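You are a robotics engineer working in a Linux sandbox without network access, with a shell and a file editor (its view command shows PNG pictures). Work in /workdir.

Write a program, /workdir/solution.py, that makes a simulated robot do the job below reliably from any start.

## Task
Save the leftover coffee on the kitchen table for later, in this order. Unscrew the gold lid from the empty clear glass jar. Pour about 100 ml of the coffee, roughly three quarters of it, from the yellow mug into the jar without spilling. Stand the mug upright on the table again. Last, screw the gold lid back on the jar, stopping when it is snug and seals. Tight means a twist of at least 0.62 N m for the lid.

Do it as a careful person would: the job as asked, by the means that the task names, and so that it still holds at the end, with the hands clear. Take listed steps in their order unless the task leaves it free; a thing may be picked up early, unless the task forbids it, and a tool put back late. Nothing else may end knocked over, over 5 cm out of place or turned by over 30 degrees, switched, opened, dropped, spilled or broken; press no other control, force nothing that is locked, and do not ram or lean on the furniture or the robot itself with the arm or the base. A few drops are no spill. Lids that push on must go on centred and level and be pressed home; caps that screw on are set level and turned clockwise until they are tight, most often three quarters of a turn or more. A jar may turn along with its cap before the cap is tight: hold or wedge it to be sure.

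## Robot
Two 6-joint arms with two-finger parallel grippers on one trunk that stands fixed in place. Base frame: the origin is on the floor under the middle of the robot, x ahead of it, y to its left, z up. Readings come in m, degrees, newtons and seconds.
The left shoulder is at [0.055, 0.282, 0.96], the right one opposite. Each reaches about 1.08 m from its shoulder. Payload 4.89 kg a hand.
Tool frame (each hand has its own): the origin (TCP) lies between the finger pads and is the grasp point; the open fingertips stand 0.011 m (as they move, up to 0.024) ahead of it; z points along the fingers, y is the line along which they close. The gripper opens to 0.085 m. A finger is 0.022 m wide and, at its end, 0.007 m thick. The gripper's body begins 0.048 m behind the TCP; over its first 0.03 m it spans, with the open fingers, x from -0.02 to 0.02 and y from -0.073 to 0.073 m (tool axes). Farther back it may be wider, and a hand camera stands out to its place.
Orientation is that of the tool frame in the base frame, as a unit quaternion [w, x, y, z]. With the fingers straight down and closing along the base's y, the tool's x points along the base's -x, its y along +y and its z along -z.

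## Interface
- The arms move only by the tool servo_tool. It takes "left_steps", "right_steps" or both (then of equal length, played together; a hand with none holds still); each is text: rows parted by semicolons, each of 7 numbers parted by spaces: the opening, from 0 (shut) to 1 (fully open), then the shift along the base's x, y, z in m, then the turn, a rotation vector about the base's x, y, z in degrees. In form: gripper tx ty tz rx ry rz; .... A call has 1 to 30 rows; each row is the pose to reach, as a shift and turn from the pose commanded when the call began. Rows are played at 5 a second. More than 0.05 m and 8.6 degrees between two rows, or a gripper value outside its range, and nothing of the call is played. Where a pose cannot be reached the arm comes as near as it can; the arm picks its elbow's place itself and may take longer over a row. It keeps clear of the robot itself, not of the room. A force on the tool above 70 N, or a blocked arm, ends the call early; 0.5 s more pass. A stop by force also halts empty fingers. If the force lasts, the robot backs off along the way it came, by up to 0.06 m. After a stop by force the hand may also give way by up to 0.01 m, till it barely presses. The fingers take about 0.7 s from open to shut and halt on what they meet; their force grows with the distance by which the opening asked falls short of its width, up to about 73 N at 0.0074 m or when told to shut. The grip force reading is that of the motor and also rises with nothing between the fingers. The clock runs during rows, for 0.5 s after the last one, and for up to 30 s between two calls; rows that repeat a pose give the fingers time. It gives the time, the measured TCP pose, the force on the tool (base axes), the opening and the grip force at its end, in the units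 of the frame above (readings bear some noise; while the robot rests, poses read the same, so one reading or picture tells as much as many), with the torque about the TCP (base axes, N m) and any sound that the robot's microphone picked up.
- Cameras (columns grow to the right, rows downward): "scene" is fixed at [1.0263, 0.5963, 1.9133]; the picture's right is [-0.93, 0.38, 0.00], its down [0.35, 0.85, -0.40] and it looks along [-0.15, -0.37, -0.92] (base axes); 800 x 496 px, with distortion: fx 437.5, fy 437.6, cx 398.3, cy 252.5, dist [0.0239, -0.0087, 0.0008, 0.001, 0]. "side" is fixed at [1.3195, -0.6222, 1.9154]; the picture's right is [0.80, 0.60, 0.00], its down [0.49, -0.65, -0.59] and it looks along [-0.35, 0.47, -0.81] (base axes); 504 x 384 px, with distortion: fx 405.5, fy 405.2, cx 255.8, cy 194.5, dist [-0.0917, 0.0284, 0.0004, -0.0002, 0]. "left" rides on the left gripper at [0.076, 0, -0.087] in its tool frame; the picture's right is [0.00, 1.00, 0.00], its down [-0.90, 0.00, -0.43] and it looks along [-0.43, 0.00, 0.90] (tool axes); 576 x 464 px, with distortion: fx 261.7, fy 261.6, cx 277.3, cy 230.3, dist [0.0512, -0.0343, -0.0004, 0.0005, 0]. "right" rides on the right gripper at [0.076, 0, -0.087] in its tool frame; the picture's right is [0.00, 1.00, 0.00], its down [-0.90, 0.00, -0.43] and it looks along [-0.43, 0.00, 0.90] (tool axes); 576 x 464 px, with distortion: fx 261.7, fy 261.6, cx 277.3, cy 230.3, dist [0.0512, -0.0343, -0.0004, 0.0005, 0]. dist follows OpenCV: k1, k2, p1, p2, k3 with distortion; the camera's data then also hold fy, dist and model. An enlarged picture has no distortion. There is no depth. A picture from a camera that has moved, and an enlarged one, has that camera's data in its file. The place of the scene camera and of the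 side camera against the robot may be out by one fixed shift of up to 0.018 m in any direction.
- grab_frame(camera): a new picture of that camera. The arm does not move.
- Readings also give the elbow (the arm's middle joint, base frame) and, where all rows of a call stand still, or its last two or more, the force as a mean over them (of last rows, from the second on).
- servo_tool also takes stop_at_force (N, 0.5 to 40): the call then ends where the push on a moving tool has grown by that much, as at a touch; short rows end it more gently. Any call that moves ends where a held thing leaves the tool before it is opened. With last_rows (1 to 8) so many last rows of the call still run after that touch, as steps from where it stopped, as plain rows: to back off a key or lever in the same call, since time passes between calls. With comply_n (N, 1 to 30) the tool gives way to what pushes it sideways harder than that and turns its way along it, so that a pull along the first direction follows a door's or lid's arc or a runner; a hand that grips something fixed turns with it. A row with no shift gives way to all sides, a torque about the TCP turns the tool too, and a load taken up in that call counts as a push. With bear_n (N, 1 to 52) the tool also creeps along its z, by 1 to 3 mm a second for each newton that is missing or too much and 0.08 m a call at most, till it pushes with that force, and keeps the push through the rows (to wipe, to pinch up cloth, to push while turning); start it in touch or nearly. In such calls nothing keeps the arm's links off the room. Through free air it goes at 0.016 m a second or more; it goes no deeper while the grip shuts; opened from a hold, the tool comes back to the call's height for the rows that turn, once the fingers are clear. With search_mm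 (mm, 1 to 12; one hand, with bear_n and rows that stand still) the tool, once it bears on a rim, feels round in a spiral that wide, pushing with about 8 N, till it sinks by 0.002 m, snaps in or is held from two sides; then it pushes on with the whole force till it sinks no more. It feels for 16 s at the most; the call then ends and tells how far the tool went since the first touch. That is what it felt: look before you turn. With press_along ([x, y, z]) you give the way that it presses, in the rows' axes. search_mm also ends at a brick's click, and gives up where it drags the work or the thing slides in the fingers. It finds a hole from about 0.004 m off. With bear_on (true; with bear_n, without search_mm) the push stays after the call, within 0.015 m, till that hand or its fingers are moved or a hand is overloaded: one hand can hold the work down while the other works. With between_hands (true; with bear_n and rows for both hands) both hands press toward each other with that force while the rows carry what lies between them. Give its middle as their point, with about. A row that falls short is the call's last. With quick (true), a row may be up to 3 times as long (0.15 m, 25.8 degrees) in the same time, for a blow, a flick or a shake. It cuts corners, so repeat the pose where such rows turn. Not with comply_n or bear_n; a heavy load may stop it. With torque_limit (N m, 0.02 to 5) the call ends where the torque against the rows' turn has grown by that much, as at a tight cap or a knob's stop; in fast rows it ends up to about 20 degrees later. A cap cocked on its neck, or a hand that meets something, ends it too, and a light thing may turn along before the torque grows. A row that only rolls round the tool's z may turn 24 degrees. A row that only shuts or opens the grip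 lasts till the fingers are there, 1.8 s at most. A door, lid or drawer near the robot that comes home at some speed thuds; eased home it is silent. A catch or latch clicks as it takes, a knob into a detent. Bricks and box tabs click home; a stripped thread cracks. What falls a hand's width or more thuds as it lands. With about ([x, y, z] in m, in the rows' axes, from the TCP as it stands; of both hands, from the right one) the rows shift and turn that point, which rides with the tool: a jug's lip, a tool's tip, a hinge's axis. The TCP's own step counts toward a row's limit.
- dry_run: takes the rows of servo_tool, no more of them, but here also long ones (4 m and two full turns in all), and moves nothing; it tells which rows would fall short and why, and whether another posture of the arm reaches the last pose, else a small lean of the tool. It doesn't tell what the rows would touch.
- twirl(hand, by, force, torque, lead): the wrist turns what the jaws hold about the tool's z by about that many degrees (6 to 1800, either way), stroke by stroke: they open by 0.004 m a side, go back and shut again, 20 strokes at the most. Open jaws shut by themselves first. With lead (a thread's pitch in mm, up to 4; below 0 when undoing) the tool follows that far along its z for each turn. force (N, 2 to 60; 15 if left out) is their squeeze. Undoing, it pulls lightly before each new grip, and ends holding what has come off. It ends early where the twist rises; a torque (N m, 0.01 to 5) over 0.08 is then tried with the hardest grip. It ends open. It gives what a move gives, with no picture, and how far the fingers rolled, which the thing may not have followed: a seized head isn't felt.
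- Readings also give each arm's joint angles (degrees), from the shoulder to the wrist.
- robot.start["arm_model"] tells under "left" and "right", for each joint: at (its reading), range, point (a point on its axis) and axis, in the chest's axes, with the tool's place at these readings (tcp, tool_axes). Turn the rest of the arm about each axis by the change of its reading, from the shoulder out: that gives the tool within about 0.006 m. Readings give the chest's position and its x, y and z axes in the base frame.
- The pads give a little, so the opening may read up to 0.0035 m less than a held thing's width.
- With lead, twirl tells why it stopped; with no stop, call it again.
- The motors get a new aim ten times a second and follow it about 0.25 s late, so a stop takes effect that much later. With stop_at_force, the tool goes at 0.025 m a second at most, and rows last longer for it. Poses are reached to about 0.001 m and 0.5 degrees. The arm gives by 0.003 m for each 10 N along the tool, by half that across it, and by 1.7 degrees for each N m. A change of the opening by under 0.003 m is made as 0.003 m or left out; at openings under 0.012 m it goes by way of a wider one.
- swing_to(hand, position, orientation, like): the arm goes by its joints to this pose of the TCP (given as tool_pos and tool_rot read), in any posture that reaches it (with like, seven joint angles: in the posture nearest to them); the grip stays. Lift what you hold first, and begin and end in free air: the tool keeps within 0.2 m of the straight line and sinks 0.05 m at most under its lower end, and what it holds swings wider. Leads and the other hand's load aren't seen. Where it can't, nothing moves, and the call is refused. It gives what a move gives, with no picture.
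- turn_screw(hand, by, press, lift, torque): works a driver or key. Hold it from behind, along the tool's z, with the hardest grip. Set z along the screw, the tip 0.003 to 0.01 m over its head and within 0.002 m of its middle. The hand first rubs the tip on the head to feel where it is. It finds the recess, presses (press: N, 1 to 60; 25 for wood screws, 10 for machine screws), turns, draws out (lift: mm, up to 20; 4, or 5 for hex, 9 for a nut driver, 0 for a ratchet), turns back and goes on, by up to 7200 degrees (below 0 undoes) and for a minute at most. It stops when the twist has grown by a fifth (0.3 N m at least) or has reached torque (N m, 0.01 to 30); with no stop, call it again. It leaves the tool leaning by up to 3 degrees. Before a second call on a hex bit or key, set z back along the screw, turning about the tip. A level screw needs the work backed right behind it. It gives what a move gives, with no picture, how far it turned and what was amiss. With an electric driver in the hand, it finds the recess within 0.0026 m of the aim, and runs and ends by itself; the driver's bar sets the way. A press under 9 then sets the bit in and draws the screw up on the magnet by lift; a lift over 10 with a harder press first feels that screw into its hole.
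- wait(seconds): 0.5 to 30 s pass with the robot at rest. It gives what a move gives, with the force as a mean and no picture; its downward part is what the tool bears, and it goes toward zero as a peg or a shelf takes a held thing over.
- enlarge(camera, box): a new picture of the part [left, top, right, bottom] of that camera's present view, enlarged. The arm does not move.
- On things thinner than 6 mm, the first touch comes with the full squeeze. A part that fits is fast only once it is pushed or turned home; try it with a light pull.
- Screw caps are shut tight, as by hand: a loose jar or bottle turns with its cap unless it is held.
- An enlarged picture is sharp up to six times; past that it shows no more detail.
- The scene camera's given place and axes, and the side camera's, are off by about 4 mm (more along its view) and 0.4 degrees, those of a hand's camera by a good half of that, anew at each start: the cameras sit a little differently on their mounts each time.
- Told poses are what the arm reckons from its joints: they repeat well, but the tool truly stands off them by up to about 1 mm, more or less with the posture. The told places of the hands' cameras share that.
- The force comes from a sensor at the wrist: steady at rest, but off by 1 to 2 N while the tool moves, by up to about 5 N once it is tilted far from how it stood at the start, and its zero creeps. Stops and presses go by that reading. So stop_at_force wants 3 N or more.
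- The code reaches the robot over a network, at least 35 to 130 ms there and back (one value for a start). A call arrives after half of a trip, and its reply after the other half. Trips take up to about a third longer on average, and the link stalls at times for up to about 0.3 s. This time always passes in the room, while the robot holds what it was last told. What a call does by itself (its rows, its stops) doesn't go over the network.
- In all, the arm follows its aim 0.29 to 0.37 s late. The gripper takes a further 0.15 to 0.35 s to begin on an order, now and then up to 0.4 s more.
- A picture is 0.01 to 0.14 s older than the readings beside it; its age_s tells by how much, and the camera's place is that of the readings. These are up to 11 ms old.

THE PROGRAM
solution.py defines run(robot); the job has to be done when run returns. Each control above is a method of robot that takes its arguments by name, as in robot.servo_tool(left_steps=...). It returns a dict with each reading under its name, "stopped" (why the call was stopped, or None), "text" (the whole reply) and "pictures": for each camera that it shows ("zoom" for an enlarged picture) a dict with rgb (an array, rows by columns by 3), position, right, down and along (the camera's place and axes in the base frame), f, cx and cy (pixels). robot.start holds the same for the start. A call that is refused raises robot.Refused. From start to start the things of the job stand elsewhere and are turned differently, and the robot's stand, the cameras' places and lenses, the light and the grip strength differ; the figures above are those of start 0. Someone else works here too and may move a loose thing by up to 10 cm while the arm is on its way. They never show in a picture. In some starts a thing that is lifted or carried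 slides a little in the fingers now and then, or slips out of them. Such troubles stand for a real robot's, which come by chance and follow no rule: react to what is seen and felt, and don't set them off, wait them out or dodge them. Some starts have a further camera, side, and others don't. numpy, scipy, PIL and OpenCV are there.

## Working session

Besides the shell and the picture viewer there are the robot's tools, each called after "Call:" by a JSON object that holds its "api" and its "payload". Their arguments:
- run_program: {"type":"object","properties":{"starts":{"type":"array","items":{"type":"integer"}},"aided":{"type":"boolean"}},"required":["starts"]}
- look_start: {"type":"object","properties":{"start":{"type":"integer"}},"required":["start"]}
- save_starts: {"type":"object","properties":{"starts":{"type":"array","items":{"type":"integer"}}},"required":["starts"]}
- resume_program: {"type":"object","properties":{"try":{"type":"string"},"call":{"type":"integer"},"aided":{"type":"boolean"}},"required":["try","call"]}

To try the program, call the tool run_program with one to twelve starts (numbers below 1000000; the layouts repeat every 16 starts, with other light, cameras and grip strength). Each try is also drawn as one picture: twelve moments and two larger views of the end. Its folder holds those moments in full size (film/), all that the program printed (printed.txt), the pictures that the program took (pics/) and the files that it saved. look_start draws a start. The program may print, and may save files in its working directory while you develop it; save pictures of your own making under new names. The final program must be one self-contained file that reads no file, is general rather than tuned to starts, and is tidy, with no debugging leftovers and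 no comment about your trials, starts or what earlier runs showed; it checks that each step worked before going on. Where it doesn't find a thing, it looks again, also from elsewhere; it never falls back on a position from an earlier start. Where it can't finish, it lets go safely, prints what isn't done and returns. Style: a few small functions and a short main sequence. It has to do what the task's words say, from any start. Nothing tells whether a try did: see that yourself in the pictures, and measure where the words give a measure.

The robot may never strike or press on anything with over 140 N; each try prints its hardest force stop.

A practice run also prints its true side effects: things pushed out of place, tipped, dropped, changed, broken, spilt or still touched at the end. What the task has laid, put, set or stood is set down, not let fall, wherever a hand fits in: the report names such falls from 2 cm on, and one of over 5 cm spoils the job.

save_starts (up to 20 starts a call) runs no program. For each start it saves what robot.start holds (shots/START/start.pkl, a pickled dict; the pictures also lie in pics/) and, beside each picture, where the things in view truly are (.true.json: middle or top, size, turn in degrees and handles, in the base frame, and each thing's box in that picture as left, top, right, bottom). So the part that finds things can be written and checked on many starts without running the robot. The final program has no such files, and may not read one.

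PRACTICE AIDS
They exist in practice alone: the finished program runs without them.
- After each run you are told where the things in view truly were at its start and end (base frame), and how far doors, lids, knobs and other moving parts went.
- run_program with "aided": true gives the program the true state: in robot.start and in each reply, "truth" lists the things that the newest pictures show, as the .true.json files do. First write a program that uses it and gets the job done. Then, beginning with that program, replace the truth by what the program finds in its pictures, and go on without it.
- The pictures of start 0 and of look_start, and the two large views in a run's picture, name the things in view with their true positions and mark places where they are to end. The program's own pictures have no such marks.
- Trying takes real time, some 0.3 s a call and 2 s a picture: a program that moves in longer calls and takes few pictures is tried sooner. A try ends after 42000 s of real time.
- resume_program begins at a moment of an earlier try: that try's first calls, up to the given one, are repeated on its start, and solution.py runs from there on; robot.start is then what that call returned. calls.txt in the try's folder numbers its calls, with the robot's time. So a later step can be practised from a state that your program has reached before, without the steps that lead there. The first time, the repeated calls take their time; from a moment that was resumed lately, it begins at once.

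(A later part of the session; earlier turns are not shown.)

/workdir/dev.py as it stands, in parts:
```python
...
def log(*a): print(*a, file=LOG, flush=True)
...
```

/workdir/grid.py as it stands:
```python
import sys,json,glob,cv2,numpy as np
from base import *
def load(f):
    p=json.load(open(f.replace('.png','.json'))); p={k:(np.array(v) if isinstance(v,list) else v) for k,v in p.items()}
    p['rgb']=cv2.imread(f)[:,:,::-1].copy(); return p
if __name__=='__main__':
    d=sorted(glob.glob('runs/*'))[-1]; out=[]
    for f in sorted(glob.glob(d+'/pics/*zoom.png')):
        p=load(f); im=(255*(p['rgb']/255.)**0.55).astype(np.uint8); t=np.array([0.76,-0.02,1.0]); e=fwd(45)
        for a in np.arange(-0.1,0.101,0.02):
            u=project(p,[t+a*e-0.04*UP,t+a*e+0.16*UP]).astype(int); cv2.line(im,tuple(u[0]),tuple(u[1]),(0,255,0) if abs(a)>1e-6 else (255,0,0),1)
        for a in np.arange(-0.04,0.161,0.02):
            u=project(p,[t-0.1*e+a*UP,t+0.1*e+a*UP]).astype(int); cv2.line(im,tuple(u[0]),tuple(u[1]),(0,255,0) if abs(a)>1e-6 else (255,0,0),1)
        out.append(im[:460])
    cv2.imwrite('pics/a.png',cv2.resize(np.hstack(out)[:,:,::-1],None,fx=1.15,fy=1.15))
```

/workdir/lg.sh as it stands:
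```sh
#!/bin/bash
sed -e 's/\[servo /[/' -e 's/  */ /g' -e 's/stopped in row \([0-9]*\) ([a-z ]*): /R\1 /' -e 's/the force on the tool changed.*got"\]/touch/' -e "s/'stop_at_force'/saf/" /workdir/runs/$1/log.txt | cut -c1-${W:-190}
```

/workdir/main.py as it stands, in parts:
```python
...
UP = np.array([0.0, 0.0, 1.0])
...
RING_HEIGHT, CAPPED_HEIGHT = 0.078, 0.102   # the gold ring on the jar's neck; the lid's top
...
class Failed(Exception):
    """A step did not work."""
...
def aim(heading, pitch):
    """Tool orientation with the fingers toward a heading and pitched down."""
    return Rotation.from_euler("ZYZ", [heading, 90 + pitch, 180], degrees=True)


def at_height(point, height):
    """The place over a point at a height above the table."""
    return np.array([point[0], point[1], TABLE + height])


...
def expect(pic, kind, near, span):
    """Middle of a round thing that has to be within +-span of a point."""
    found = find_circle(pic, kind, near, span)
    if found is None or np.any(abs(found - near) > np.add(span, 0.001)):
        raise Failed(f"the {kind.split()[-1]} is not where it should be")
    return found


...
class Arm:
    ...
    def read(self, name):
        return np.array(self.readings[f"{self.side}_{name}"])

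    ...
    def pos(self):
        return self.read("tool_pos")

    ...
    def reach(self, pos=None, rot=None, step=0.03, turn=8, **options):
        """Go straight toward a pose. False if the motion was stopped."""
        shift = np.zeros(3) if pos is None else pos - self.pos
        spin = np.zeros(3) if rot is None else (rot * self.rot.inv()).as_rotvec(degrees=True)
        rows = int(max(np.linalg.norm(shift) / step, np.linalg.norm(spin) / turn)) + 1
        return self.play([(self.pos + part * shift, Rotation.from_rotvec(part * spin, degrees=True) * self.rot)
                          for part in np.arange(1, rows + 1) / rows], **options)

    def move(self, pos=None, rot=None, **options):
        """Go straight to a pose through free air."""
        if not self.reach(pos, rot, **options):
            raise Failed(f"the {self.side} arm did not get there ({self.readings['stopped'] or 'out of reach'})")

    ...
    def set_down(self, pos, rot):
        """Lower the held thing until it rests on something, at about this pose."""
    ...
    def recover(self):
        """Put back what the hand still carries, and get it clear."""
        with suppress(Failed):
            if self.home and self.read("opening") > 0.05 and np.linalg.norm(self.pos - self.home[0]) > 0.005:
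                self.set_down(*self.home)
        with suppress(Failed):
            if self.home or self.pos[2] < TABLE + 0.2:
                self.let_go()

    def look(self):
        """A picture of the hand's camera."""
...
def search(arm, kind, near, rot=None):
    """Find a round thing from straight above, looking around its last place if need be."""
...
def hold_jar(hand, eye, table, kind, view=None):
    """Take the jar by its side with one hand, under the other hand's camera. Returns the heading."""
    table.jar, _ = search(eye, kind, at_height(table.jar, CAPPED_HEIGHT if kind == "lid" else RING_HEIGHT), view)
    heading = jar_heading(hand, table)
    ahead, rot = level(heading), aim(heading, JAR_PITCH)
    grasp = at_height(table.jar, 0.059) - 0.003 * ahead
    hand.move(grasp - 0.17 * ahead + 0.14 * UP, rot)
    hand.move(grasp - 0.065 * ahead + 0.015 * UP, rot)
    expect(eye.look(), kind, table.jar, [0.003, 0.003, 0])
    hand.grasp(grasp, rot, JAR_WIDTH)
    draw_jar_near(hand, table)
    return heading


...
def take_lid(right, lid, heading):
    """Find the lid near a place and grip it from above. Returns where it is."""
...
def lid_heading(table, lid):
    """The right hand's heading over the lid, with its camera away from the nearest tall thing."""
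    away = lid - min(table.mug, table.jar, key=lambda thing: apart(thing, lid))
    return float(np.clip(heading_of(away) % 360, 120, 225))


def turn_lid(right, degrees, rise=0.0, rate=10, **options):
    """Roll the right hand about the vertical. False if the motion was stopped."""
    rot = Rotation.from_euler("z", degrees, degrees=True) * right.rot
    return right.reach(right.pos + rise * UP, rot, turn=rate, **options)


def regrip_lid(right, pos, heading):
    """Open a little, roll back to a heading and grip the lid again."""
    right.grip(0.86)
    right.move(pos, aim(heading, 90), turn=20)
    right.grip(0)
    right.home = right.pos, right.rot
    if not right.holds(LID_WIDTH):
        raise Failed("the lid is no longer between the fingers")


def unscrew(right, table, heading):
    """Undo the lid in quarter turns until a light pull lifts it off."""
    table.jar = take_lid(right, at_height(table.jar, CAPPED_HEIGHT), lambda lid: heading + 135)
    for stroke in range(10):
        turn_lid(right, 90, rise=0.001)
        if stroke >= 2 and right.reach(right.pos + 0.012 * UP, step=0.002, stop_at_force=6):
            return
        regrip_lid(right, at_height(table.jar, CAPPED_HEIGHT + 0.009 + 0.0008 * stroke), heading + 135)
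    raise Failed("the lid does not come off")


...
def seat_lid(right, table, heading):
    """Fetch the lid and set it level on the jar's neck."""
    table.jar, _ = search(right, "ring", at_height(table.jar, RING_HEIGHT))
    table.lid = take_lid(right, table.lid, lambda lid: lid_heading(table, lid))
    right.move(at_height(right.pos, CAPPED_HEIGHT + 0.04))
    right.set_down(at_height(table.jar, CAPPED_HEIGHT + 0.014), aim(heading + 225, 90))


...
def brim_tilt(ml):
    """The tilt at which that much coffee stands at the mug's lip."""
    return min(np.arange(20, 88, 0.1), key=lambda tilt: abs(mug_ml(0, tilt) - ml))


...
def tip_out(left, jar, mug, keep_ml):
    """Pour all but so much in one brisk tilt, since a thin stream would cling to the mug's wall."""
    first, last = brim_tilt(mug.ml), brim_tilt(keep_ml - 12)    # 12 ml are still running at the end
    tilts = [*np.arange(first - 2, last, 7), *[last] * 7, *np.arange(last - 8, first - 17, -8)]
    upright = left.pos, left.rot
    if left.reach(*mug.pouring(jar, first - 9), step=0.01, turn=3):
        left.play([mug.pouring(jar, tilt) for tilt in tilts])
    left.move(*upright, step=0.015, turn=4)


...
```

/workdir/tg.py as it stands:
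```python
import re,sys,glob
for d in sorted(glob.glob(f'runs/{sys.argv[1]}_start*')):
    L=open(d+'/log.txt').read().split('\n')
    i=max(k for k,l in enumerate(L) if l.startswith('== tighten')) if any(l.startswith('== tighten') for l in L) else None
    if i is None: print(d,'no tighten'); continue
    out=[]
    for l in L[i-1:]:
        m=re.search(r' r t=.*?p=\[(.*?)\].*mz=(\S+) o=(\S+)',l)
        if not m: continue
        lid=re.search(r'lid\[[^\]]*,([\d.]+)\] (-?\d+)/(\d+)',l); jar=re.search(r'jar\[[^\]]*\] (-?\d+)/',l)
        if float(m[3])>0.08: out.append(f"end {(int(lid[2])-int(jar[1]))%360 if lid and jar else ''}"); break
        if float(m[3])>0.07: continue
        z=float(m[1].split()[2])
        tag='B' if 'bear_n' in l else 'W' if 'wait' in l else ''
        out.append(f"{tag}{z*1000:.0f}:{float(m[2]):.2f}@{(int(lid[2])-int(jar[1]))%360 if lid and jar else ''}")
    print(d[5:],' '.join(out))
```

```bash
cd /workdir && cp main.py main_v3.py && python3 - <<'E'
s=open('main.py').read()
def rep(a,b):
    global s
    assert s.count(a)==1,(s.count(a),a); s=s.replace(a,b)
rep('''            if self.home and self.read("opening") > 0.05 and np.linalg.norm(self.pos - self.home[0]) > 0.005:
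                self.set_down(*self.home)
''','''            carrying = self.home and self.width == 0 and self.read("opening") > 0.05
            if carrying and np.linalg.norm(self.pos - self.home[0]) > 0.005:
                self.set_down(*self.home)
''')
rep('''    hand.move(grasp - 0.17 * ahead + 0.14 * UP, rot)
    hand.move(grasp - 0.065 * ahead + 0.015 * UP, rot)
    expect(eye.look(), kind, table.jar, [0.003, 0.003, 0])
''','''    for back, above in ((0.17, 0.14), (0.065, 0.015)):
        hand.move(grasp - back * ahead + above * UP, rot)
        expect(eye.look(), kind, table.jar, [0.003, 0.003, 0])
''')
rep("rise=0.0, rate=10, **options","rise=0.0, rate=8, **options")
rep("    right.move(pos, aim(heading, 90), turn=20)\n","    right.move(pos, aim(heading, 90))\n")
rep('''        turn_lid(right, 90, rise=0.001)
        if stroke >= 2 and right.reach(right.pos + 0.012 * UP, step=0.002, stop_at_force=6):
            return
        regrip_lid(right, at_height(table.jar, CAPPED_HEIGHT + 0.009 + 0.0008 * stroke), heading + 135)
    raise''','''        if right.reach(right.pos + 0.012 * UP, step=0.002, stop_at_force=6):
            return
        regrip_lid(right, at_height(table.jar, CAPPED_HEIGHT + 0.008 + 0.0008 * stroke), heading + 135)
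        if not turn_lid(right, 90, rise=0.001):
            break
    raise''')
rep('''    """Fetch the lid and set it level on the jar's neck."""
    table.jar, _ = search(right, "ring", at_height(table.jar, RING_HEIGHT))
    table.lid = take_lid(right, table.lid, lambda lid: lid_heading(table, lid))
    right.move(at_height(right.pos, CAPPED_HEIGHT + 0.04))
    right.set_down(at_height(table.jar, CAPPED_HEIGHT + 0.014), aim(heading + 225, 90))
''','''    """Fetch the lid and set it level over the jar's neck, feeling for the middle if it lands on the rim."""
    table.jar, _ = search(right, "ring", at_height(table.jar, RING_HEIGHT))
    table.lid = take_lid(right, table.lid, lambda lid: lid_heading(table, lid))
    on_table, seat = right.home, at_height(table.jar, CAPPED_HEIGHT + 0.014)
    right.move(at_height(right.pos, CAPPED_HEIGHT + 0.04))
    right.set_down(seat, aim(heading + 225, 90))
    if right.pos[2] > seat[2]:
        right.reach(bear_n=5, search_mm=8)
    if right.pos[2] > seat[2]:
        right.home = on_table
        right.move(at_height(right.pos, CAPPED_HEIGHT + 0.04))
        raise Failed("the lid does not go over the jar's neck")
''')
rep("brim_tilt(keep_ml - 12)    # 12 ml are","brim_tilt(keep_ml - 10)    # 10 ml are")
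open('main.py','w').write(s)
E
cat main.py dev.py faults.py > solution.py
echo 'FAULTS = {0: "lid_drop_jar(0.015)", 5: "seat_off(0.004, 0)", 7: "seat_off(0, 0.007)", 4: "seat_off(-0.012, 0.004)", 6: "move_mug(0.09,-0.03)", 8: "move_lid(0.05,-0.08)", 3: "lid_drop_jar(0.003)", 9: "move_mug(-0.03,-0.09)"}' >> solution.py; python3 -m py_compile solution.py && echo ok
```

```text
ok
```

Call:
{"api": "run_program", "payload": {"starts": [48,53,55,52,54,56,51,57], "aided": true}}

```text
start 48: the program ran to its end; ended at 405 s after 218 calls; force stops 0; side effects: none; picture: runs/026_start48/film.png
truly, at the start (base frame, m): empty jar middle [0.779, 0.11, 0.8], turned 85.0 degrees; mug middle [0.87, -0.008, 0.8], turned 130.0 degrees; kitchen table top [0.995, -0.075, 0.75], turned -180.0 degrees; lid middle [0.778, 0.11, 0.845], turned 85.0 degrees; folded glasses middle [0.725, 0.26, 0.771], turned -118.0 degrees
truly, at the end (base frame, m): empty jar middle [0.768, 0.093, 0.8], turned 89.0 degrees; mug middle [0.868, -0.01, 0.8], turned 138.0 degrees; kitchen table top [0.995, -0.075, 0.75], turned -180.0 degrees; folded glasses middle [0.725, 0.26, 0.771], turned -118.0 degrees; lid middle [0.768, 0.093, 0.845], turned -79.0 degrees; sweetener box middle [0.765, -0.22, 0.778], turned 165.0 degrees; jug lid middle [0.904, -0.446, 0.929], turned to -0.0 degrees (shut 0.0, open 75.0); biscuit middle [0.858, -0.239, 0.778], turned 157.0 degrees; biscuit middle [0.874, -0.246, 0.778], turned 157.0 degrees; biscuit middle [0.89, -0.252, 0.778], turned 157.0 degrees; biscuit middle [0.907, -0.259, 0.778], turned 157.0 degrees
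truly, parts that move: jug lid turns from 0 (shut) to 75 (open) degrees: -0 at the start, -0 to -0 on the way, -0 at the end
Mishap: injected: the held thing left the tool.
Mishap: the jar has slid down in the fingers.
The jar holds 105 ml of coffee.
The lid is tight at 0.88 N m.

start 53: the program ran to its end; ended at 285 s after 149 calls; force stops 0; side effects: none; picture: runs/026_start53/film.png
truly, at the start (base frame, m): empty jar middle [0.747, 0.106, 0.8], turned -83.0 degrees; mug middle [0.87, -0.008, 0.8], turned 130.0 degrees; kitchen table top [0.995, -0.075, 0.75], turned -180.0 degrees; lid middle [0.746, 0.107, 0.845], turned -83.0 degrees; folded glasses middle [0.725, 0.26, 0.771], turned -118.0 degrees
truly, at the end (base frame, m): empty jar middle [0.749, 0.106, 0.8], turned -86.0 degrees; mug middle [0.868, -0.009, 0.8], turned 131.0 degrees; kitchen table top [0.995, -0.075, 0.75], turned -180.0 degrees; lid middle [0.748, 0.107, 0.845], turned -71.0 degrees; folded glasses middle [0.725, 0.26, 0.771], turned -118.0 degrees; sweetener box middle [0.765, -0.22, 0.778], turned 165.0 degrees; jug lid middle [0.904, -0.446, 0.929], turned to -0.0 degrees (shut 0.0, open 75.0); biscuit middle [0.858, -0.239, 0.778], turned 157.0 degrees; biscuit middle [0.874, -0.246, 0.778], turned 157.0 degrees; biscuit middle [0.89, -0.252, 0.778], turned 157.0 degrees; biscuit middle [0.907, -0.259, 0.778], turned 157.0 degrees
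truly, parts that move: jug lid turns from 0 (shut) to 75 (open) degrees: -0 at the start, -0 to -0 on the way, -0 at the end
The jar holds 97 ml of coffee.
The lid is tight at 0.87 N m.

start 55: the program ran to its end; ended at 292 s after 149 calls; force stops 0; side effects: none; picture: runs/026_start55/film.png
truly, at the start (base frame, m): empty jar middle [0.69, 0.097, 0.8], turned -3.0 degrees; mug middle [0.82, -0.008, 0.8], turned 130.0 degrees; kitchen table top [0.945, -0.075, 0.75], turned 180.0 degrees; lid middle [0.689, 0.097, 0.845], turned -3.0 degrees; folded glasses middle [0.675, 0.26, 0.771], turned -118.0 degrees; sweetener box middle [0.715, -0.22, 0.778], turned 165.0 degrees
truly, at the end (base frame, m): empty jar middle [0.69, 0.1, 0.8], turned 0.0 degrees; mug middle [0.819, -0.01, 0.8], turned 130.0 degrees; kitchen table top [0.945, -0.075, 0.75], turned 180.0 degrees; lid middle [0.689, 0.101, 0.845], turned 12.0 degrees; folded glasses middle [0.675, 0.26, 0.771], turned -118.0 degrees; sweetener box middle [0.715, -0.22, 0.778], turned 165.0 degrees; jug lid middle [0.854, -0.446, 0.929], turned to -0.0 degrees (shut 0.0, open 75.0); biscuit middle [0.808, -0.24, 0.778], turned 157.0 degrees; biscuit middle [0.824, -0.246, 0.778], turned 157.0 degrees; biscuit middle [0.84, -0.253, 0.778], turned 157.0 degrees; biscuit middle [0.856, -0.259, 0.778], turned 157.0 degrees; thermal jug middle [0.837, -0.44, 0.84], turned 162.0 degrees; biscuit middle [0.873, -0.266, 0.778], turned 157.0 degrees; biscuit middle [0.889, -0.272, 0.778], turned 157.0 degrees; biscuit middle [0.905, -0.279, 0.778], turned 157.0 degrees
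truly, parts that move: jug lid turns from 0 (shut) to 75 (open) degrees: -0 at the start, -0 to -0 on the way, -0 at the end
The jar holds 100 ml of coffee.
The lid is tight at 0.87 N m.

start 52: the program ran to its end; ended at 373 s after 189 calls; force stops 0; side effects: none; picture: runs/026_start52/film.png
truly, at the start (base frame, m): empty jar middle [0.686, 0.097, 0.8], turned 172.0 degrees; mug middle [0.82, -0.008, 0.8], turned 130.0 degrees; kitchen table top [0.945, -0.075, 0.75], turned 180.0 degrees; lid middle [0.685, 0.098, 0.845], turned 172.0 degrees; sweetener box middle [0.715, -0.22, 0.778], turned 165.0 degrees; folded glasses middle [0.675, 0.26, 0.771], turned -118.0 degrees; biscuit middle [0.807, -0.242, 0.778], turned 158.0 degrees; biscuit middle [0.823, -0.249, 0.778], turned 158.0 degrees
truly, at the end (base frame, m): empty jar middle [0.688, 0.097, 0.8], turned 172.0 degrees; mug middle [0.82, -0.009, 0.8], turned 131.0 degrees; kitchen table top [0.945, -0.075, 0.75], turned 180.0 degrees; lid middle [0.687, 0.098, 0.845], turned -86.0 degrees; folded glasses middle [0.675, 0.26, 0.771], turned -118.0 degrees; sweetener box middle [0.714, -0.217, 0.778], turned 166.0 degrees; jug lid middle [0.854, -0.446, 0.929], turned to -0.0 degrees (shut 0.0, open 75.0); biscuit middle [0.806, -0.236, 0.778], turned 156.0 degrees; biscuit middle [0.822, -0.243, 0.778], turned 156.0 degrees; biscuit middle [0.838, -0.249, 0.778], turned 156.0 degrees; biscuit middle [0.854, -0.256, 0.778], turned 156.0 degrees; thermal jug middle [0.837, -0.44, 0.84], turned 162.0 degrees; biscuit middle [0.871, -0.263, 0.778], turned 156.0 degrees; biscuit middle [0.887, -0.269, 0.778], turned 156.0 degrees; biscuit middle [0.903, -0.276, 0.778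], turned 156.0 degrees
truly, parts that move: jug lid turns from 0 (shut) to 75 (open) degrees: -0 at the start, -0 to -0 on the way, -0 at the end
The jar holds 102 ml of coffee.
Mishap: the lid does not go over the jar's neck.
The lid is tight at 0.85 N m.

start 54: the program ran to its end; ended at 336 s after 173 calls; force stops 0; side effects: none; picture: runs/026_start54/film.png
truly, at the start (base frame, m): empty jar middle [0.818, 0.106, 0.8], turned -179.0 degrees; mug middle [0.92, -0.008, 0.8], turned 130.0 degrees; kitchen table top [1.045, -0.075, 0.75], turned 180.0 degrees; lid middle [0.817, 0.107, 0.845], turned -179.0 degrees
truly, at the end (base frame, m): empty jar middle [0.777, 0.082, 0.8], turned -177.0 degrees; mug middle [0.919, -0.009, 0.8], turned 136.0 degrees; kitchen table top [1.045, -0.075, 0.75], turned 180.0 degrees; lid middle [0.776, 0.083, 0.845], turned -70.0 degrees; folded glasses middle [0.775, 0.26, 0.771], turned -118.0 degrees; sweetener box middle [0.815, -0.22, 0.778], turned 165.0 degrees; jug lid middle [0.954, -0.446, 0.929], turned to -0.0 degrees (shut 0.0, open 75.0); biscuit middle [0.908, -0.24, 0.778], turned 156.0 degrees
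truly, parts that move: jug lid turns from 0 (shut) to 75 (open) degrees: -0 at the start, -0 to -0 on the way, -0 at the end
Mishap: the left arm did not get there (out of reach).
The jar holds 91 ml of coffee.
The lid is tight at 0.83 N m.

start 56: the program ran to its end; ended at 317 s after 166 calls; force stops 0; side effects: none; picture: runs/026_start56/film.png
truly, at the start (base frame, m): empty jar middle [0.742, 0.054, 0.8], turned -6.0 degrees; mug middle [0.87, -0.058, 0.8], turned 130.0 degrees; kitchen table top [0.995, -0.125, 0.75], turned -180.0 degrees; lid middle [0.741, 0.055, 0.845], turned -6.0 degrees; folded glasses middle [0.725, 0.21, 0.771], turned -118.0 degrees
truly, at the end (base frame, m): empty jar middle [0.741, 0.054, 0.8], turned -6.0 degrees; mug middle [0.87, -0.06, 0.8], turned 130.0 degrees; kitchen table top [0.995, -0.125, 0.75], turned -180.0 degrees; folded glasses middle [0.725, 0.21, 0.771], turned -118.0 degrees; lid middle [0.74, 0.055, 0.845], turned 74.0 degrees; sweetener box middle [0.768, -0.272, 0.778], turned 163.0 degrees; biscuit middle [0.858, -0.29, 0.778], turned 157.0 degrees; biscuit middle [0.874, -0.296, 0.778], turned 157.0 degrees; jug lid middle [0.904, -0.496, 0.929], turned to -0.0 degrees (shut 0.0, open 75.0); biscuit middle [0.89, -0.302, 0.778], turned 157.0 degrees; biscuit middle [0.907, -0.309, 0.778], turned 157.0 degrees
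truly, parts that move: jug lid turns from 0 (shut) to 75 (open) degrees: -0 at the start, -0 to -0 on the way, -0 at the end
The jar holds 98 ml of coffee.
The lid is tight at 0.85 N m.

start 51: the program ran to its end; ended at 332 s after 176 calls; force stops 0; side effects: none; picture: runs/026_start51/film.png
truly, at the start (base frame, m): empty jar middle [0.69, 0.09, 0.8], turned -90.0 degrees; mug middle [0.82, -0.008, 0.8], turned 130.0 degrees; kitchen table top [0.945, -0.075, 0.75], turned 180.0 degrees; lid middle [0.688, 0.091, 0.845], turned -90.0 degrees; sweetener box middle [0.715, -0.22, 0.778], turned 165.0 degrees; folded glasses middle [0.675, 0.26, 0.771], turned -118.0 degrees; biscuit middle [0.807, -0.242, 0.778], turned 158.0 degrees; biscuit middle [0.823, -0.249, 0.778], turned 158.0 degrees; biscuit middle [0.839, -0.256, 0.778], turned 158.0 degrees
truly, at the end (base frame, m): empty jar middle [0.686, 0.09, 0.8], turned -92.0 degrees; mug middle [0.82, -0.01, 0.8], turned 131.0 degrees; kitchen table top [0.945, -0.075, 0.75], turned 180.0 degrees; lid middle [0.685, 0.091, 0.845], turned 10.0 degrees; folded glasses middle [0.675, 0.26, 0.771], turned -118.0 degrees; sweetener box middle [0.715, -0.22, 0.778], turned 165.0 degrees; jug lid middle [0.854, -0.446, 0.929], turned to -0.0 degrees (shut 0.0, open 75.0); biscuit middle [0.808, -0.24, 0.778], turned 156.0 degrees; biscuit middle [0.824, -0.246, 0.778], turned 157.0 degrees; biscuit middle [0.84, -0.253, 0.778], turned 157.0 degrees; biscuit middle [0.856, -0.259, 0.778], turned 157.0 degrees; thermal jug middle [0.837, -0.44, 0.84], turned 162.0 degrees; biscuit middle [0.873, -0.266, 0.778], turned 157.0 degrees; biscuit middle [0.889, -0.272, 0.778], turned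 157.0 degrees; biscuit middle [0.905, -0.279, 0.778], turned 156.0 degrees
truly, parts that move: jug lid turns from 0 (shut) to 75 (open) degrees: -0 at the start, -0 to -0 on the way, -0 at the end
Mishap: injected: the held thing left the tool.
The jar holds 99 ml of coffee.
The lid is tight at 0.85 N m.

start 57: the program ran to its end; ended at 318 s after 170 calls; force stops 0; side effects: none; picture: runs/026_start57/film.png
truly, at the start (base frame, m): empty jar middle [0.695, 0.093, 0.8], turned 80.0 degrees; mug middle [0.82, -0.008, 0.8], turned 130.0 degrees; kitchen table top [0.945, -0.075, 0.75], turned 180.0 degrees; lid middle [0.694, 0.094, 0.845], turned 80.0 degrees; folded glasses middle [0.675, 0.26, 0.771], turned -118.0 degrees; sweetener box middle [0.715, -0.22, 0.778], turned 165.0 degrees; jug lid middle [0.854, -0.446, 0.929], turned to -0.0 degrees (shut 0.0, open 75.0); biscuit middle [0.807, -0.242, 0.778], turned 158.0 degrees; biscuit middle [0.823, -0.249, 0.778], turned 158.0 degrees
truly, at the end (base frame, m): empty jar middle [0.694, 0.096, 0.8], turned 85.0 degrees; mug middle [0.79, -0.098, 0.8], turned 131.0 degrees; kitchen table top [0.945, -0.075, 0.75], turned 180.0 degrees; lid middle [0.693, 0.097, 0.845], turned -139.0 degrees; folded glasses middle [0.675, 0.26, 0.771], turned -118.0 degrees; sweetener box middle [0.715, -0.22, 0.778], turned 165.0 degrees; jug lid middle [0.854, -0.446, 0.929], turned to -0.0 degrees (shut 0.0, open 75.0); biscuit middle [0.808, -0.24, 0.778], turned 156.0 degrees; biscuit middle [0.824, -0.246, 0.778], turned 157.0 degrees; biscuit middle [0.84, -0.253, 0.778], turned 157.0 degrees; biscuit middle [0.856, -0.259, 0.778], turned 157.0 degrees; thermal jug middle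 [0.837, -0.44, 0.84], turned 162.0 degrees; biscuit middle [0.873, -0.266, 0.778], turned 157.0 degrees; biscuit middle [0.889, -0.272, 0.778], turned 157.0 degrees; biscuit middle [0.905, -0.279, 0.778], turned 157.0 degrees
truly, parts that move: jug lid turns from 0 (shut) to 75 (open) degrees: -0 at the start, -0 to -0 on the way, -0 at the end
The jar holds 101 ml of coffee.
The lid is tight at 0.86 N m.
```

```bash
cd /workdir && python3 tg.py 026 | cut -c1-200; for s in 53 55 52; do grep -h search_mm runs/026_start$s/log.txt | cut -c1-420; done; echo; W=250 bash lg.sh 026_start54 | awk '/FAULT/{f=1} f' | grep -v find_fingers | sed 's/lid\[[^]]*\] [-0-9]*\/[0-9]*//' | head -90
```

```text
026_start48 864:0.00@90 B863:0.04@3 860:0.01@3 B859:0.04@276 860:0.00@276 B859:-0.31@201 859:0.19@201 860:0.45@200 860:0.54@198 860:0.62@197 859:0.72@195 859:0.80@193 859:0.88@191 end 191
026_start51 863:-0.04@359 B862:0.06@272 864:0.02@273 B862:0.08@186 860:-0.01@186 B859:-0.23@111 860:0.23@111 859:0.46@111 859:0.55@109 859:0.63@107 859:0.70@105 859:0.79@103 859:0.85@102 end 102
026_start52 863:0.02@0 B862:0.08@273 860:0.01@273 B859:0.07@186 861:0.00@186 B860:-0.29@112 860:0.15@112 860:0.47@110 860:0.54@108 860:0.62@107 860:0.71@106 860:0.79@104 859:0.85@102 end 102
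026_start53 B863:-0.02@273 B863:0.01@186 864:-0.01@186 B862:0.06@99 861:-0.01@100 B860:-0.18@25 860:0.18@25 860:0.44@25 860:0.49@23 860:0.60@21 860:0.68@19 860:0.73@17 860:0.87@16 end 16
026_start54 863:0.01@5 B862:0.05@279 864:0.00@279 B862:0.06@192 864:0.00@192 B863:-0.29@117 863:0.11@117 863:0.44@115 863:0.53@114 863:0.60@113 863:0.68@111 863:0.78@109 863:0.83@107 end 108
026_start55 B864:0.00@271 B863:0.01@184 861:0.01@184 B860:0.04@97 862:-0.02@97 B861:-0.33@22 861:0.17@22 861:0.44@21 861:0.52@19 861:0.60@18 861:0.67@16 861:0.78@13 861:0.87@13 end 12
026_start56 863:0.00@337 B861:0.10@250 859:-0.01@250 B859:0.06@163 864:-0.01@163 B863:-0.28@89 864:0.12@89 863:0.45@87 863:0.55@85 864:0.65@84 863:0.69@83 863:0.79@81 864:0.85@79 end 80
026_start57 864:0.00@35 B862:0.07@308 861:-0.01@308 B860:0.06@221 861:0.00@221 B860:-0.15@147 860:0.37@147 860:0.45@145 860:0.53@143 860:0.59@142 860:0.69@140 860:0.80@138 860:0.86@137 end 136
[servo r t=235.6] p=[0.7494 0.1059 0.8634] f=[1.  1.2 0.6] mz=-0.02 o=0.0619 {'bear_n': 5, 'search_mm': 8} ['the right tool went since the first touch: [-0.0041, -0.0003, -0.0086]', 'stopped in row 1 (right hand): it sank and bears again, or is held from two sides; the commanded pose is now the measured one'] jar[0.749,0.105,0.8] -85/1 lid[0.749,0.106,0.848] -172/1 mug[0.868,-0.009,0.8] 131/0
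[servo r t=244.2] p=[0.6905 0.1009 0.8639] f=[-0.4 -0.9  1.2] mz=0.0 o=0.0628 {'bear_n': 5, 'search_mm': 8} ['the right tool went since the first touch: [0.0004, -0.0062, -0.0088]', 'stopped in row 1 (right hand): it sank and bears again, or is held from two sides; the commanded pose is now the measured one'] jar[0.69,0.1,0.8] 0/1 lid[0.69,0.101,0.848] -89/1 mug[0.819,-0.01,0.8] 130/0
[servo r t=258.1] p=[0.6692 0.1013 0.8712] f=[ 0.5 -1.1  4.5] mz=0.02 o=0.0628 {'bear_n': 5, 'search_mm': 8} ['the right tool went since the first touch: [-0.0055, 0.0008, -0.0003]'] jar[0.688,0.096,0.8] 172/1 lid[0.669,0.101,0.856] 172/0 mug[0.82,-0.009,0.8] 131/0

== FAULT take_mug
== take_mug
[l t=135.0] p=[0.9115 0.0062 0.9595] f=[-0.1 0.7 -1.5] mz=0.05 o=0.0853 jar[0.777,0.08,0.8] -177/2  mug[0.92,-0.008,0.8] 130/0
 pic l #13
 find_circle coffee [ 0.9307 -0.0201 0.791 ] 0.89
 find_handle 128
[l t=136.5] p=[ 0.9185 -0.0043 0.8832] f=[-0.2 1.2 -2.3] mz=0.02 o=0.0853 jar[0.777,0.08,0.8] -177/2  mug[0.92,-0.008,0.8] 130/0
 pic l #14
 find_circle rim [ 0.9303 -0.0193 0.8479] 0.7
[l t=140.0] p=[ 0.9305 -0.0202 0.8231] f=[ 0.2 2.1 -2.4] mz=-0.02 o=0.0853 {saf: 8} jar[0.777,0.08,0.8] -177/2  mug[0.92,-0.008,0.8] 130/0
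[l t=142.6] p=[ 0.9303 -0.0203 0.8232] f=[ 0.2 1.7 -2.3] mz=-0.02 o=0.0732 jar[0.777,0.08,0.8] -177/2  mug[0.92,-0.008,0.8] 130/0
[l t=145.5] p=[ 0.9317 -0.0196 0.9525] f=[ 0. 1.1 -5.9] mz=0.03 o=0.0732 jar[0.777,0.08,0.8] -177/2  mug[0.921,-0.008,0.929] 130/0
 pic l #15
 find_circle rim [ 0.9312 -0.0185 0.9783] 0.3
 find_circle near coffee [ 0.9309 -0.0195 0.9238] 0.99
 HELD ml=131.3 pitch=55.5 rim=[ 0.0139 -0.0003 -0.0218]
[l t=149.0] p=[ 0.9779 -0.0362 0.9516] f=[-0.7 1.7 -5.6] mz=0.05 o=0.0732 ['left hand out of reach, approached as far as the arm can: row 3 (row 3: joint 3 at its end (1 is at the shoulder); short by 0.007 m and 0.0 degrees)'] jar[0.777,0.08,0.8] -17
== recover right
== recover left
[l t=150.4] p=[ 0.9299 -0.0202 0.9519] f=[ 1. 1.3 -5.9] mz=-0.03 o=0.0732 jar[0.777,0.08,0.8] -177/2  mug[0.92,-0.008,0.929] 130/0
[l t=152.4] p=[ 0.9311 -0.0206 0.869 ] f=[ 0.3 1.2 -5.5] mz=0.01 o=0.0732 jar[0.777,0.08,0.8] -177/2  mug[0.921,-0.008,0.846] 130/0
[l t=156.7] p=[ 0.9306 -0.0202 0.8228] f=[ 0.2 1.6 -4.5] mz=-0.04 o=0.0732 {saf: 4} ["R19 touch jar[0.777,0.08,0.8] -177/2  mug[0.92,-0.008,0.8] 130/0
[l t=158.2] p=[ 0.9306 -0.0202 0.8229] f=[ 0.6 1.4 -2. ] mz=-0.02 o=0.0853 jar[0.777,0.08,0.8] -177/2  mug[0.92,-0.008,0.8] 130/0
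[l t=159.9] p=[0.8725 0.0521 0.9078] f=[ 0.2 1.7 -2.6] mz=-0.04 o=0.0853 jar[0.777,0.08,0.8] -177/2  mug[0.92,-0.008,0.8] 130/0
[swing r t=160.8] p=[ 0.5798 -0.2596 1.0803] f=[0.4 0.4 0.7] mz=-0.05 o=0.0849 jar[0.777,0.08,0.8] -177/2  mug[0.92,-0.008,0.8] 130/0
[l t=162.4] p=[0.8727 0.052 1.0005] f=[ 0.3 1.8 -2.9] mz=-0.03 o=0.0853 jar[0.777,0.08,0.8] -177/2  mug[0.92,-0.008,0.8] 130/0
[swing l t=165.1] p=[0.5805 0.2594 1.0796] f=[ 0. 1. -1.3] mz=0.03 o=0.0853 jar[0.777,0.08,0.8] -177/2  mug[0.92,-0.008,0.8] 130/0
== take_mug
[l t=168.2] p=[0.9122 0.0051 0.9608] f=[ 0.2 0.6 -1.2] mz=0.04 o=0.0853 jar[0.777,0.08,0.8] -177/2  mug[0.92,-0.008,0.8] 130/0
 pic l #16
 find_circle coffee [ 0.9311 -0.0194 0.791 ] 0.89
 find_handle 128
[l t=169.9] p=[ 0.9192 -0.0037 0.8825] f=[ 0.2 1.5 -2.3] mz=-0.04 o=0.0853 jar[0.777,0.08,0.8] -177/2  mug[0.92,-0.008,0.8] 130/0
 pic l #17
 find_circle rim [ 0.9306 -0.019 0.8482] 0.72
[l t=174.4] p=[ 0.931 -0.0183 0.8227] f=[-0.2 1.4 -2.5] mz=0.01 o=0.0853 {saf: 8} jar[0.777,0.08,0.8] -177/2  mug[0.92,-0.008,0.8] 130/0
[l t=176.5] p=[ 0.9307 -0.0186 0.8233] f=[ 0.1 0.9 -1.8] mz=-0.02 o=0.0732 jar[0.777,0.08,0.8] -177/2  mug[0.921,-0.007,0.8] 131/0
[l t=179.5] p=[ 0.9303 -0.0196 0.9521] f=[ 0.2 1.7 -6.1] mz=-0.01 o=0.0732 jar[0.777,0.08,0.8] -177/2  mug[0.921,-0.008,0.929] 131/0
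 pic l #18
 find_circle rim [ 0.9307 -0.0192 0.9778] 0.35
 find_circle near coffee [ 0.9303 -0.0203 0.9235] 0.99
 HELD ml=131.6 pitch=55.7 rim=[ 0.0147 -0.0007 -0.0211]
== hold_jar
[l t=185.1] p=[0.7927 0.167 0.9952] f=[ 0. 1.1 -2.4] mz=-0.01 o=0.0732 jar[0.777,0.08,0.8] -177/2  mug[0.797,0.194,0.988] 83/43
 pic l #19
 find_circle ring [0.7773 0.0793 0.829 ] 0.86
[r t=188.4] p=[0.6059 0.0581 0.95 ] f=[-0.1 0.4 1.5] mz=-0.06 o=0.0849 jar[0.777,0.08,0.8] -177/2  mug[0.797,0.193,0.988] 83/43
 pic l #20
 find_circle ring [0.7772 0.0792 0.829 ] 0.8
[r t=190.6] p=[0.7099 0.0705 0.8245] f=[0.6 0.1 2.2] mz=0.0 o=0.0849 jar[0.777,0.08,0.8] -177/2  mug[0.797,0.193,0.988] 83/43
 pic l #21
 find_circle ring [0.7774 0.0791 0.829 ] 0.86
[r t=194.4] p=[0.7742 0.0789 0.8105] f=[-0.3 0.5 1. ] mz=-0.07 o=0.0849 {saf: 8} jar[0.777,0.08,0.8] -177/2  mug[0.797,0.193,0.988] 83/43
[r t=196.5] p=[0.7741 0.079 0.8106] f=[-0.6 0.3 1.9] mz=-0.04 o=0.0735 jar[0.778,0.079,0.8] -177/2  mug[0.797,0.193,0.988] 83/43
 pic l #22
 find_circle ring [0.7777 0.0781 0.8296] 0.8
[r t=198.2] p=[0.774 0.0786 0.8285] f=[ 0.4 0.4 -0.7] mz=-0.08 o=0.0735 jar[0.778,0.079,0.818] -177/2  mug[0.797,0.193,0.988] 83/42
 pic l #23
 find_circle ring [0.7772 0.0783 0.8478] 0.72
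 find_circle ring [0.7774 0.0783 0.847 ] 0.71
[l t=200.9] p=[0.7932 0.1663 0.9956] f=[ 0.3 1.4 -5.1] mz=0.06 o=0.0732 jar[0.778,0.079,0.818] -177/2  mug[0.795,0.181,0.972] 82/1
 pic l #24
 find_circle rim [0.7924 0.1655 1.0153] 0.37
 find_circle near coffee [0.7931 0.1661 0.9663] 1.0
 HELD ml=149.3 pitch=54.9 rim=[ 0.0119 0.0006 -0.0158]
== tip_out
[l t=207.4] p=[0.7863 0.1243 0.9156] f=[-0.2 0.8 -2.4] mz=-0.05 o=0.0732 jar[0.778,0.079,0.817] -177/2  mug[0.79,0.151,0.911] 83/47
[l t=211.3] p=[0.7863 0.1253 0.9177] f=[-0.3 -0.2 -1.9] mz=-0.01 o=0.0732 jar[0.778,0.079,0.817] -177/2  mug[0.79,0.152,0.91] 83/41
[l t=214.2] p=[0.7934 0.1664 0.9955] f=[-0.2 1.5 -4.3] mz=0.09 o=0.0732 jar[0.778,0.079,0.817] -177/2  mug[0.795,0.181,0.972] 82/1
[r t=215.2] p=[0.774 0.0787 0.8281] f=[ 0. -0.2 -1.9] mz=0.0 o=0.0735 jar[0.778,0.079,0.817] -177/2  mug[0.795,0.181,0.972] 82/1
[r t=217.5] p=[0.7748 0.0789 0.8106] f=[-0.4 -0.1 1.3] mz=-0.01 o=0.0735 {saf: 4} ["R9 touch jar[0.778,0.079,0.8] -177/2  mug[0.795,0.181,0.972] 82/1
[r t=219.0] p=[0.7748 0.0789 0.8105] f=[0.1 0.3 1. ] mz=-0.05 o=0.0853 jar[0.778,0.079,0.8] -177/2  mug[0.795,0.181,0.972] 82/1
[r t=220.9] p=[0.6175 0.0594 0.8417] f=[0.4 0.4 1.8] mz=-0.07 o=0.0853 jar[0.778,0.079,0.8] -177/2  mug[0.795,0.181,0.972] 82/1
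 pic r #25
 jar_ml 91.5 0.72
 pic l #26
 find_circle rim [0.7942 0.1665 1.0214] 0.35
 find_circle near coffee [0.793 0.1663 0.9361] 0.99
 HELD ml=28.9 pitch=55.9 rim=[ 0.0147 -0.0007 -0.0218]
[l t=226.6] p=[ 0.9305 -0.0198 0.9955] f=[-0.1 1.3 -5.2] mz=0.03 o=0.0732 jar[0.778,0.079,0.8] -177/2  mug[0.92,-0.008,0.972] 131/1
[l t=229.1] p=[ 0.9305 -0.0196 0.8659] f=[ 0.2 1.7 -4.2] mz=-0.01 o=0.0732 jar[0.778,0.079,0.8] -177/2  mug[0.92,-0.008,0.843] 131/1
[l t=233.1] p=[ 0.9307 -0.0199 0.8241] f=[ 0.1 1.4 -3.8] mz=0.01 o=0.0725 {saf: 4} ["R17 touch jar[0.778,0.079,0.8] -177/2  mug[0.919,-0.009,0.8] 135/1
[l t=234.7] p=[ 0.9307 -0.0198 0.8241] f=[ 0.3 1.6 -2. ] mz=-0.03 o=0.0849 jar[0.778,0.079,0.8] -177/2  mug[0.919,-0.009,0.8] 136/0
[l t=236.4] p=[0.8751 0.0506 0.9096] f=[-0.2 0.8 -2.3] mz=0.06 o=0.0849 jar[0.778,0.079,0.8] -177/2  mug[0.919,-0.009,0.8] 136/0
[l t=237.7] p=[0.9133 0.0058 0.9664] f=[ 0. 1.4 -1.7] mz=-0.02 o=0.0849 jar[0.778,0.079,0.8] -177/2  mug[0.919,-0.009,0.8] 136/0
 pic l #27
 find_circle rim [ 0.9324 -0.0186 0.847 ] 0.65
[r t=239.8] p=[0.6175 0.059 1.0015] f=[-0.3 1.2 1.4] mz=-0.19 o=0.0853 jar[0.778,0.079,0.8] -177/2  mug[0.919,-0.009,0.8] 136/0
[swing r t=244.5] p=[ 0.5803 -0.2598 1.0805] f=[ 0.1 0.8 -0.8] mz=0.01 o=0.0853 jar[0.778,0.079,0.8] -177/2  mug[0.919,-0.009,0.8] 136/0
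[l t=245.6] p=[0.9135 0.0059 1.001 ] f=[-0.6 0.8 -1.8] mz=0.03 o=0.0849 jar[0.778,0.079,0.8] -177/2  mug[0.919,-0.009,0.8] 136/0
```

```bash
cd /workdir && ls runs/026_start54/pics | head -80 | tr '\n' ' '; echo; cat ev3.py | head -60; for d in runs/02[3-6]_start*; do python3 - "$d" <<'E'
import re,sys
d=sys.argv[1]; t=open(d+'/log.txt').read()
h=re.findall(r'find_circle rim \[.*?\] (\S+)\n.*near coffee.*\n\s+HELD ml=(\S+) pitch=(\S+) rim=\[.* (\S+)\s*\]',t)
j=re.findall(r'jar_ml (\S+) (\S+)',t)
print(d[5:], ' '.join(f"{a}:{float(b):.0f}@{float(z)*1000:.0f}" for a,b,c,z in h), '| jar', *[f"{a}({b})" for a,b in j])
E
done
```

```text
000_left.json 000_left.png 000_right.json 000_right.png 000_scene.json 000_scene.png 000_side.json 000_side.png 004_right.json 004_right.png 006_right.json 006_right.png 008_right.json 008_right.png 011_right.json 011_right.png 013_right.json 013_right.png 018_right.json 018_right.png 020_right.json 020_right.png 022_right.json 022_right.png 025_right.json 025_right.png 034_right.json 034_right.png 036_right.json 036_right.png 081_right.json 081_right.png 089_left.json 089_left.png 091_left.json 091_left.png 096_left.json 096_left.png 109_left.json 109_left.png 112_left.json 112_left.png 117_left.json 117_left.png 119_left.json 119_left.png 121_left.json 121_left.png 124_left.json 124_left.png 127_left.json 127_left.png 129_left.json 129_left.png 132_left.json 132_left.png 141_right.json 141_right.png 142_left.json 142_left.png 150_left.json 150_left.png 157_right.json 157_right.png 160_right.json 160_right.png 162_right.json 162_right.png 164_right.json 164_right.png 166_right.json 166_right.png 170_right.json 170_right.png 173_right.json 173_right.png 175_right.json 175_right.png 202_right.json 202_right.png 
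from ev import *
def job(d):
    P=pics(d); o=[d[5:].ljust(16)]
    for p in P:
        if p['sec']!='survey' and any('circle rim' in f for f in p['finds']) and p['tcp'][2]>.956:
            pic=load(p['png']); t=vec(p['finds'][-2])
            r=M.find_circle(pic,'rim',M.at_height(t,M.MUG_HEIGHT)+[.004,-.007,0],[.02,.02,0]); o.append(f"rim small {S[0]:.2f} {np.linalg.norm(S[1]+[.004,-.007,0])*1e3:.1f}")
            r=M.find_circle(pic,'rim',M.at_height(t,M.MUG_HEIGHT)+[.04,-.07,0],[.18,.18,0]); o.append(f"wide {S[0]:.2f} {np.linalg.norm(S[1]+[.04,-.07,0])*1e3:.1f}")
            r=M.find_circle(pic,'rim',M.at_height(t,M.MUG_HEIGHT)+[.05,-.05,0],[.02,.02,0]); o.append(f"off {S[0]:.2f}")
            for h in (.011,.04):
                r=M.find_circle(pic,'coffee',M.at_height(t,h),[.02,.02,0]); o.append(f"coffee@{h} {S[0]:.2f} {np.linalg.norm(S[1])*1e3:.1f}")
        if any('jar_ml' in f for f in p['finds']):
            sc=[]; M.fit_outline=lambda *a:(lambda r:(sc.append(round(r[1],2)),r)[1])(_fit(*a)); v=M.jar_ml(load(p['png']),p['T']['jar']); M.fit_outline=fit; o.append(f'jar {v and round(v)} {sc}')
    return ' '.join(o)
from ev import _fit
if __name__=='__main__':
    with Pool(2) as p:
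        for r in p.imap(job,[d for a in sys.argv[1:] for d in sorted(glob.glob('runs/'+a))]): print(r)
023_start36  | jar 98.7(0.8)
023_start37  | jar 99.4(0.74)
023_start38  | jar 96.6(0.75)
023_start39  | jar 100.0(0.77)
023_start40  | jar 104.5(0.73)
023_start41  | jar 102.9(0.76)
023_start43  | jar 95.2(0.84)
023_start44  | jar 99.5(0.7)
023_start45  | jar 98.0(0.8)
023_start46  | jar 103.8(0.73)
023_start47  | jar 100.1(0.7)
023_start48  | jar 97.8(0.74)
024_start1001  | jar 103.1(0.79)
024_start2018  | jar 99.2(0.75)
024_start3011  | jar 100.5(0.66)
024_start31415  | jar 100.1(0.74)
024_start40  | jar 101.1(0.78)
024_start40004  | jar 97.9(0.82)
024_start4242  | jar
024_start50005  | jar 96.9(0.75)
024_start600006  | jar 104.7(0.75)
024_start700007  | jar 101.6(0.83)
024_start812345  | jar 104.3(0.78)
024_start98765  | jar 82.0(0.84) 88.0(0.83)
025_start4242 0.45:128@-20 0.41:131@-21 0.4:39@-22 0.42:10@-22 | jar 88.5(0.74) 104.7(0.72)
025_start48  | jar
025_start51 0.41:128@-22 0.43:128@-23 0.46:17@-22 | jar 100.8(0.75)
025_start52 0.39:130@-21 0.42:132@-21 0.44:41@-21 0.4:15@-20 | jar 83.7(0.74) 102.6(0.76)
025_start53 0.38:128@-22 0.31:143@-17 0.37:16@-22 | jar 102.3(0.81)
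025_start55 0.37:131@-23 0.4:124@-24 0.42:22@-24 | jar 101.0(0.71)
025_start56 0.44:130@-22 0.36:125@-22 0.35:19@-22 | jar 100.6(0.8)
025_start600006 0.48:129@-23 0.44:123@-24 0.44:14@-23 | jar 107.5(0.78)
025_start62 0.43:128@-20 0.41:126@-21 0.41:53@-21 0.4:23@-20 | jar 66.7(0.75) 94.3(0.74)
025_start98765 0.44:130@-22 0.42:128@-21 0.39:121@-22 0.38:17@-21 | jar 104.6(0.78)
026_start48 0.44:128@-22 0.49:128@-21 0.43:128@-22 0.42:13@-22 | jar 105.2(0.75)
026_start51 0.39:132@-20 0.47:129@-20 0.44:23@-21 | jar 98.6(0.7)
026_start52 0.42:129@-21 0.4:129@-21 0.41:15@-21 | jar 102.3(0.7)
026_start53 0.39:131@-21 0.32:144@-18 0.36:22@-22 | jar 97.1(0.81)
026_start54 0.3:131@-22 0.35:132@-21 0.37:149@-16 0.35:29@-22 | jar 91.5(0.72)
026_start55 0.4:132@-22 0.42:124@-23 0.42:22@-23 | jar 100.2(0.69)
026_start56 0.39:131@-23 0.41:127@-23 0.37:24@-23 | jar 97.9(0.76)
026_start57 0.44:129@-22 0.42:129@-20 0.42:125@-21 0.44:16@-21 | jar 101.2(0.8)
```

```bash
cd /workdir && cat ev.py && python3 - <<'E'
from PIL import Image
a=[Image.open(f'runs/026_start54/pics/{n}.png').convert('RGB') for n in ('117_left','132_left','142_left','141_right')]
W,H=a[0].size
im=Image.new('RGB',(2*W,2*H))
for i,x in enumerate(a): im.paste(x,((i%2)*W,(i//2)*H))
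im.save('/tmp/v.png')
E
```

```text
import re,sys,glob,numpy as np,main as M
from grid import load
from multiprocessing import Pool
_fit=M.fit_outline; S=[0]
def fit(*a):
    r=_fit(*a); S[0]=r[1]; S[1:]=[r[0]]; return r
M.fit_outline=fit
def pics(d):
    """(section, png, following find lines, last truth line) for each program picture"""
    fs=sorted(f for f in glob.glob(d+'/pics/*.png') if '/000_' not in f); L=open(d+'/log.txt').read().split('\n'); out=[]; sec=''; last=''
    for i,l in enumerate(L):
        if l.startswith('=='): sec=l.split()[1]
        if l.startswith('['): last=l
        m=re.match(r'  pic . #(\d+)',l)
        if m:
            nx=[]
            for k in L[i+1:]:
                if not k.startswith('     '): break
                nx.append(k.strip())
            T={n:np.array(eval(c)) for n,c in re.findall(r'(jar|lid|mug)(\[[^\]]*\])',last)}
            out.append(dict(sec=sec,png=fs[int(m[1])-1],finds=nx,T=T,tcp=np.array(re.search(r'p=\[(.*?)\]',last)[1].split(),float),next=L[i+1+len(nx)]))
    return out
def vec(s): return np.array(re.search(r'\[(.*?)\]',s)[1].split(),float)
def job(d):
    P=pics(d); o=[d[5:].ljust(16)]
    lidp=[p for p in P if p['sec']=='hold_jar' and any('circle lid' in f for f in p['finds'])][0]
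    pic=load(lidp['png']); j=lidp['T']['jar']
    M.find_circle(pic,'ring',M.at_height(j,M.RING_HEIGHT),[.12,.12,0]); o.append(f'ring|capped {S[0]:.2f}')
    rp=[p for p in P if p['png'].endswith('right.png') and any('circle ring' in f for f in p['finds'])]
    if rp:
        pic=load(rp[0]['png']); M.find_circle(pic,'lid',M.at_height(rp[0]['T']['jar'],M.CAPPED_HEIGHT),[.12,.12,0]); o.append(f'lid|open {S[0]:.2f}')
    for k,p in enumerate(P):
        if p['next'].startswith('== tip_out'):
            pic=load(p['png']); b=load(P[k-1]['png']); j=M.at_height(p['T']['jar'],M.RING_HEIGHT)
            r0=M.find_circle(b,'ring',j,[.02,.02,0]); r03=M.find_circle(b,'ring',r0,[.01,.01,.01])
            r1=M.find_circle(pic,'ring',r0+[0,0,.012],[.01,.01,.015]); s1=S[0]
            o.append(f"lift true {1e3*(p['T']['jar'][2]-.8):.0f} 3d {1e3*(r1[2]-r0[2]):.1f} diff {1e3*(r1[2]-r03[2]):.1f} ({s1:.2f})")
            break
    for p in P:
        if p['sec']!='survey' and any('circle rim' in f for f in p['finds']) and p['tcp'][2]<.956:
            pic=load(p['png']); r=M.find_circle(pic,'rim',p['tcp']+[0,0,.008],[.012,.012,.028]); 
            o.append(f"rim {1e3*(p['T']['mug'][2]+.047-p['tcp'][2]):.0f}/{(8+1e3*S[1][2]):.0f}({S[0]:.2f})")
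    return ' '.join(o)
if __name__=='__main__':
    with Pool(4) as p:
        for r in p.imap(job,[d for a in sys.argv[1:] for d in sorted(glob.glob('runs/'+a))]): print(r)
```

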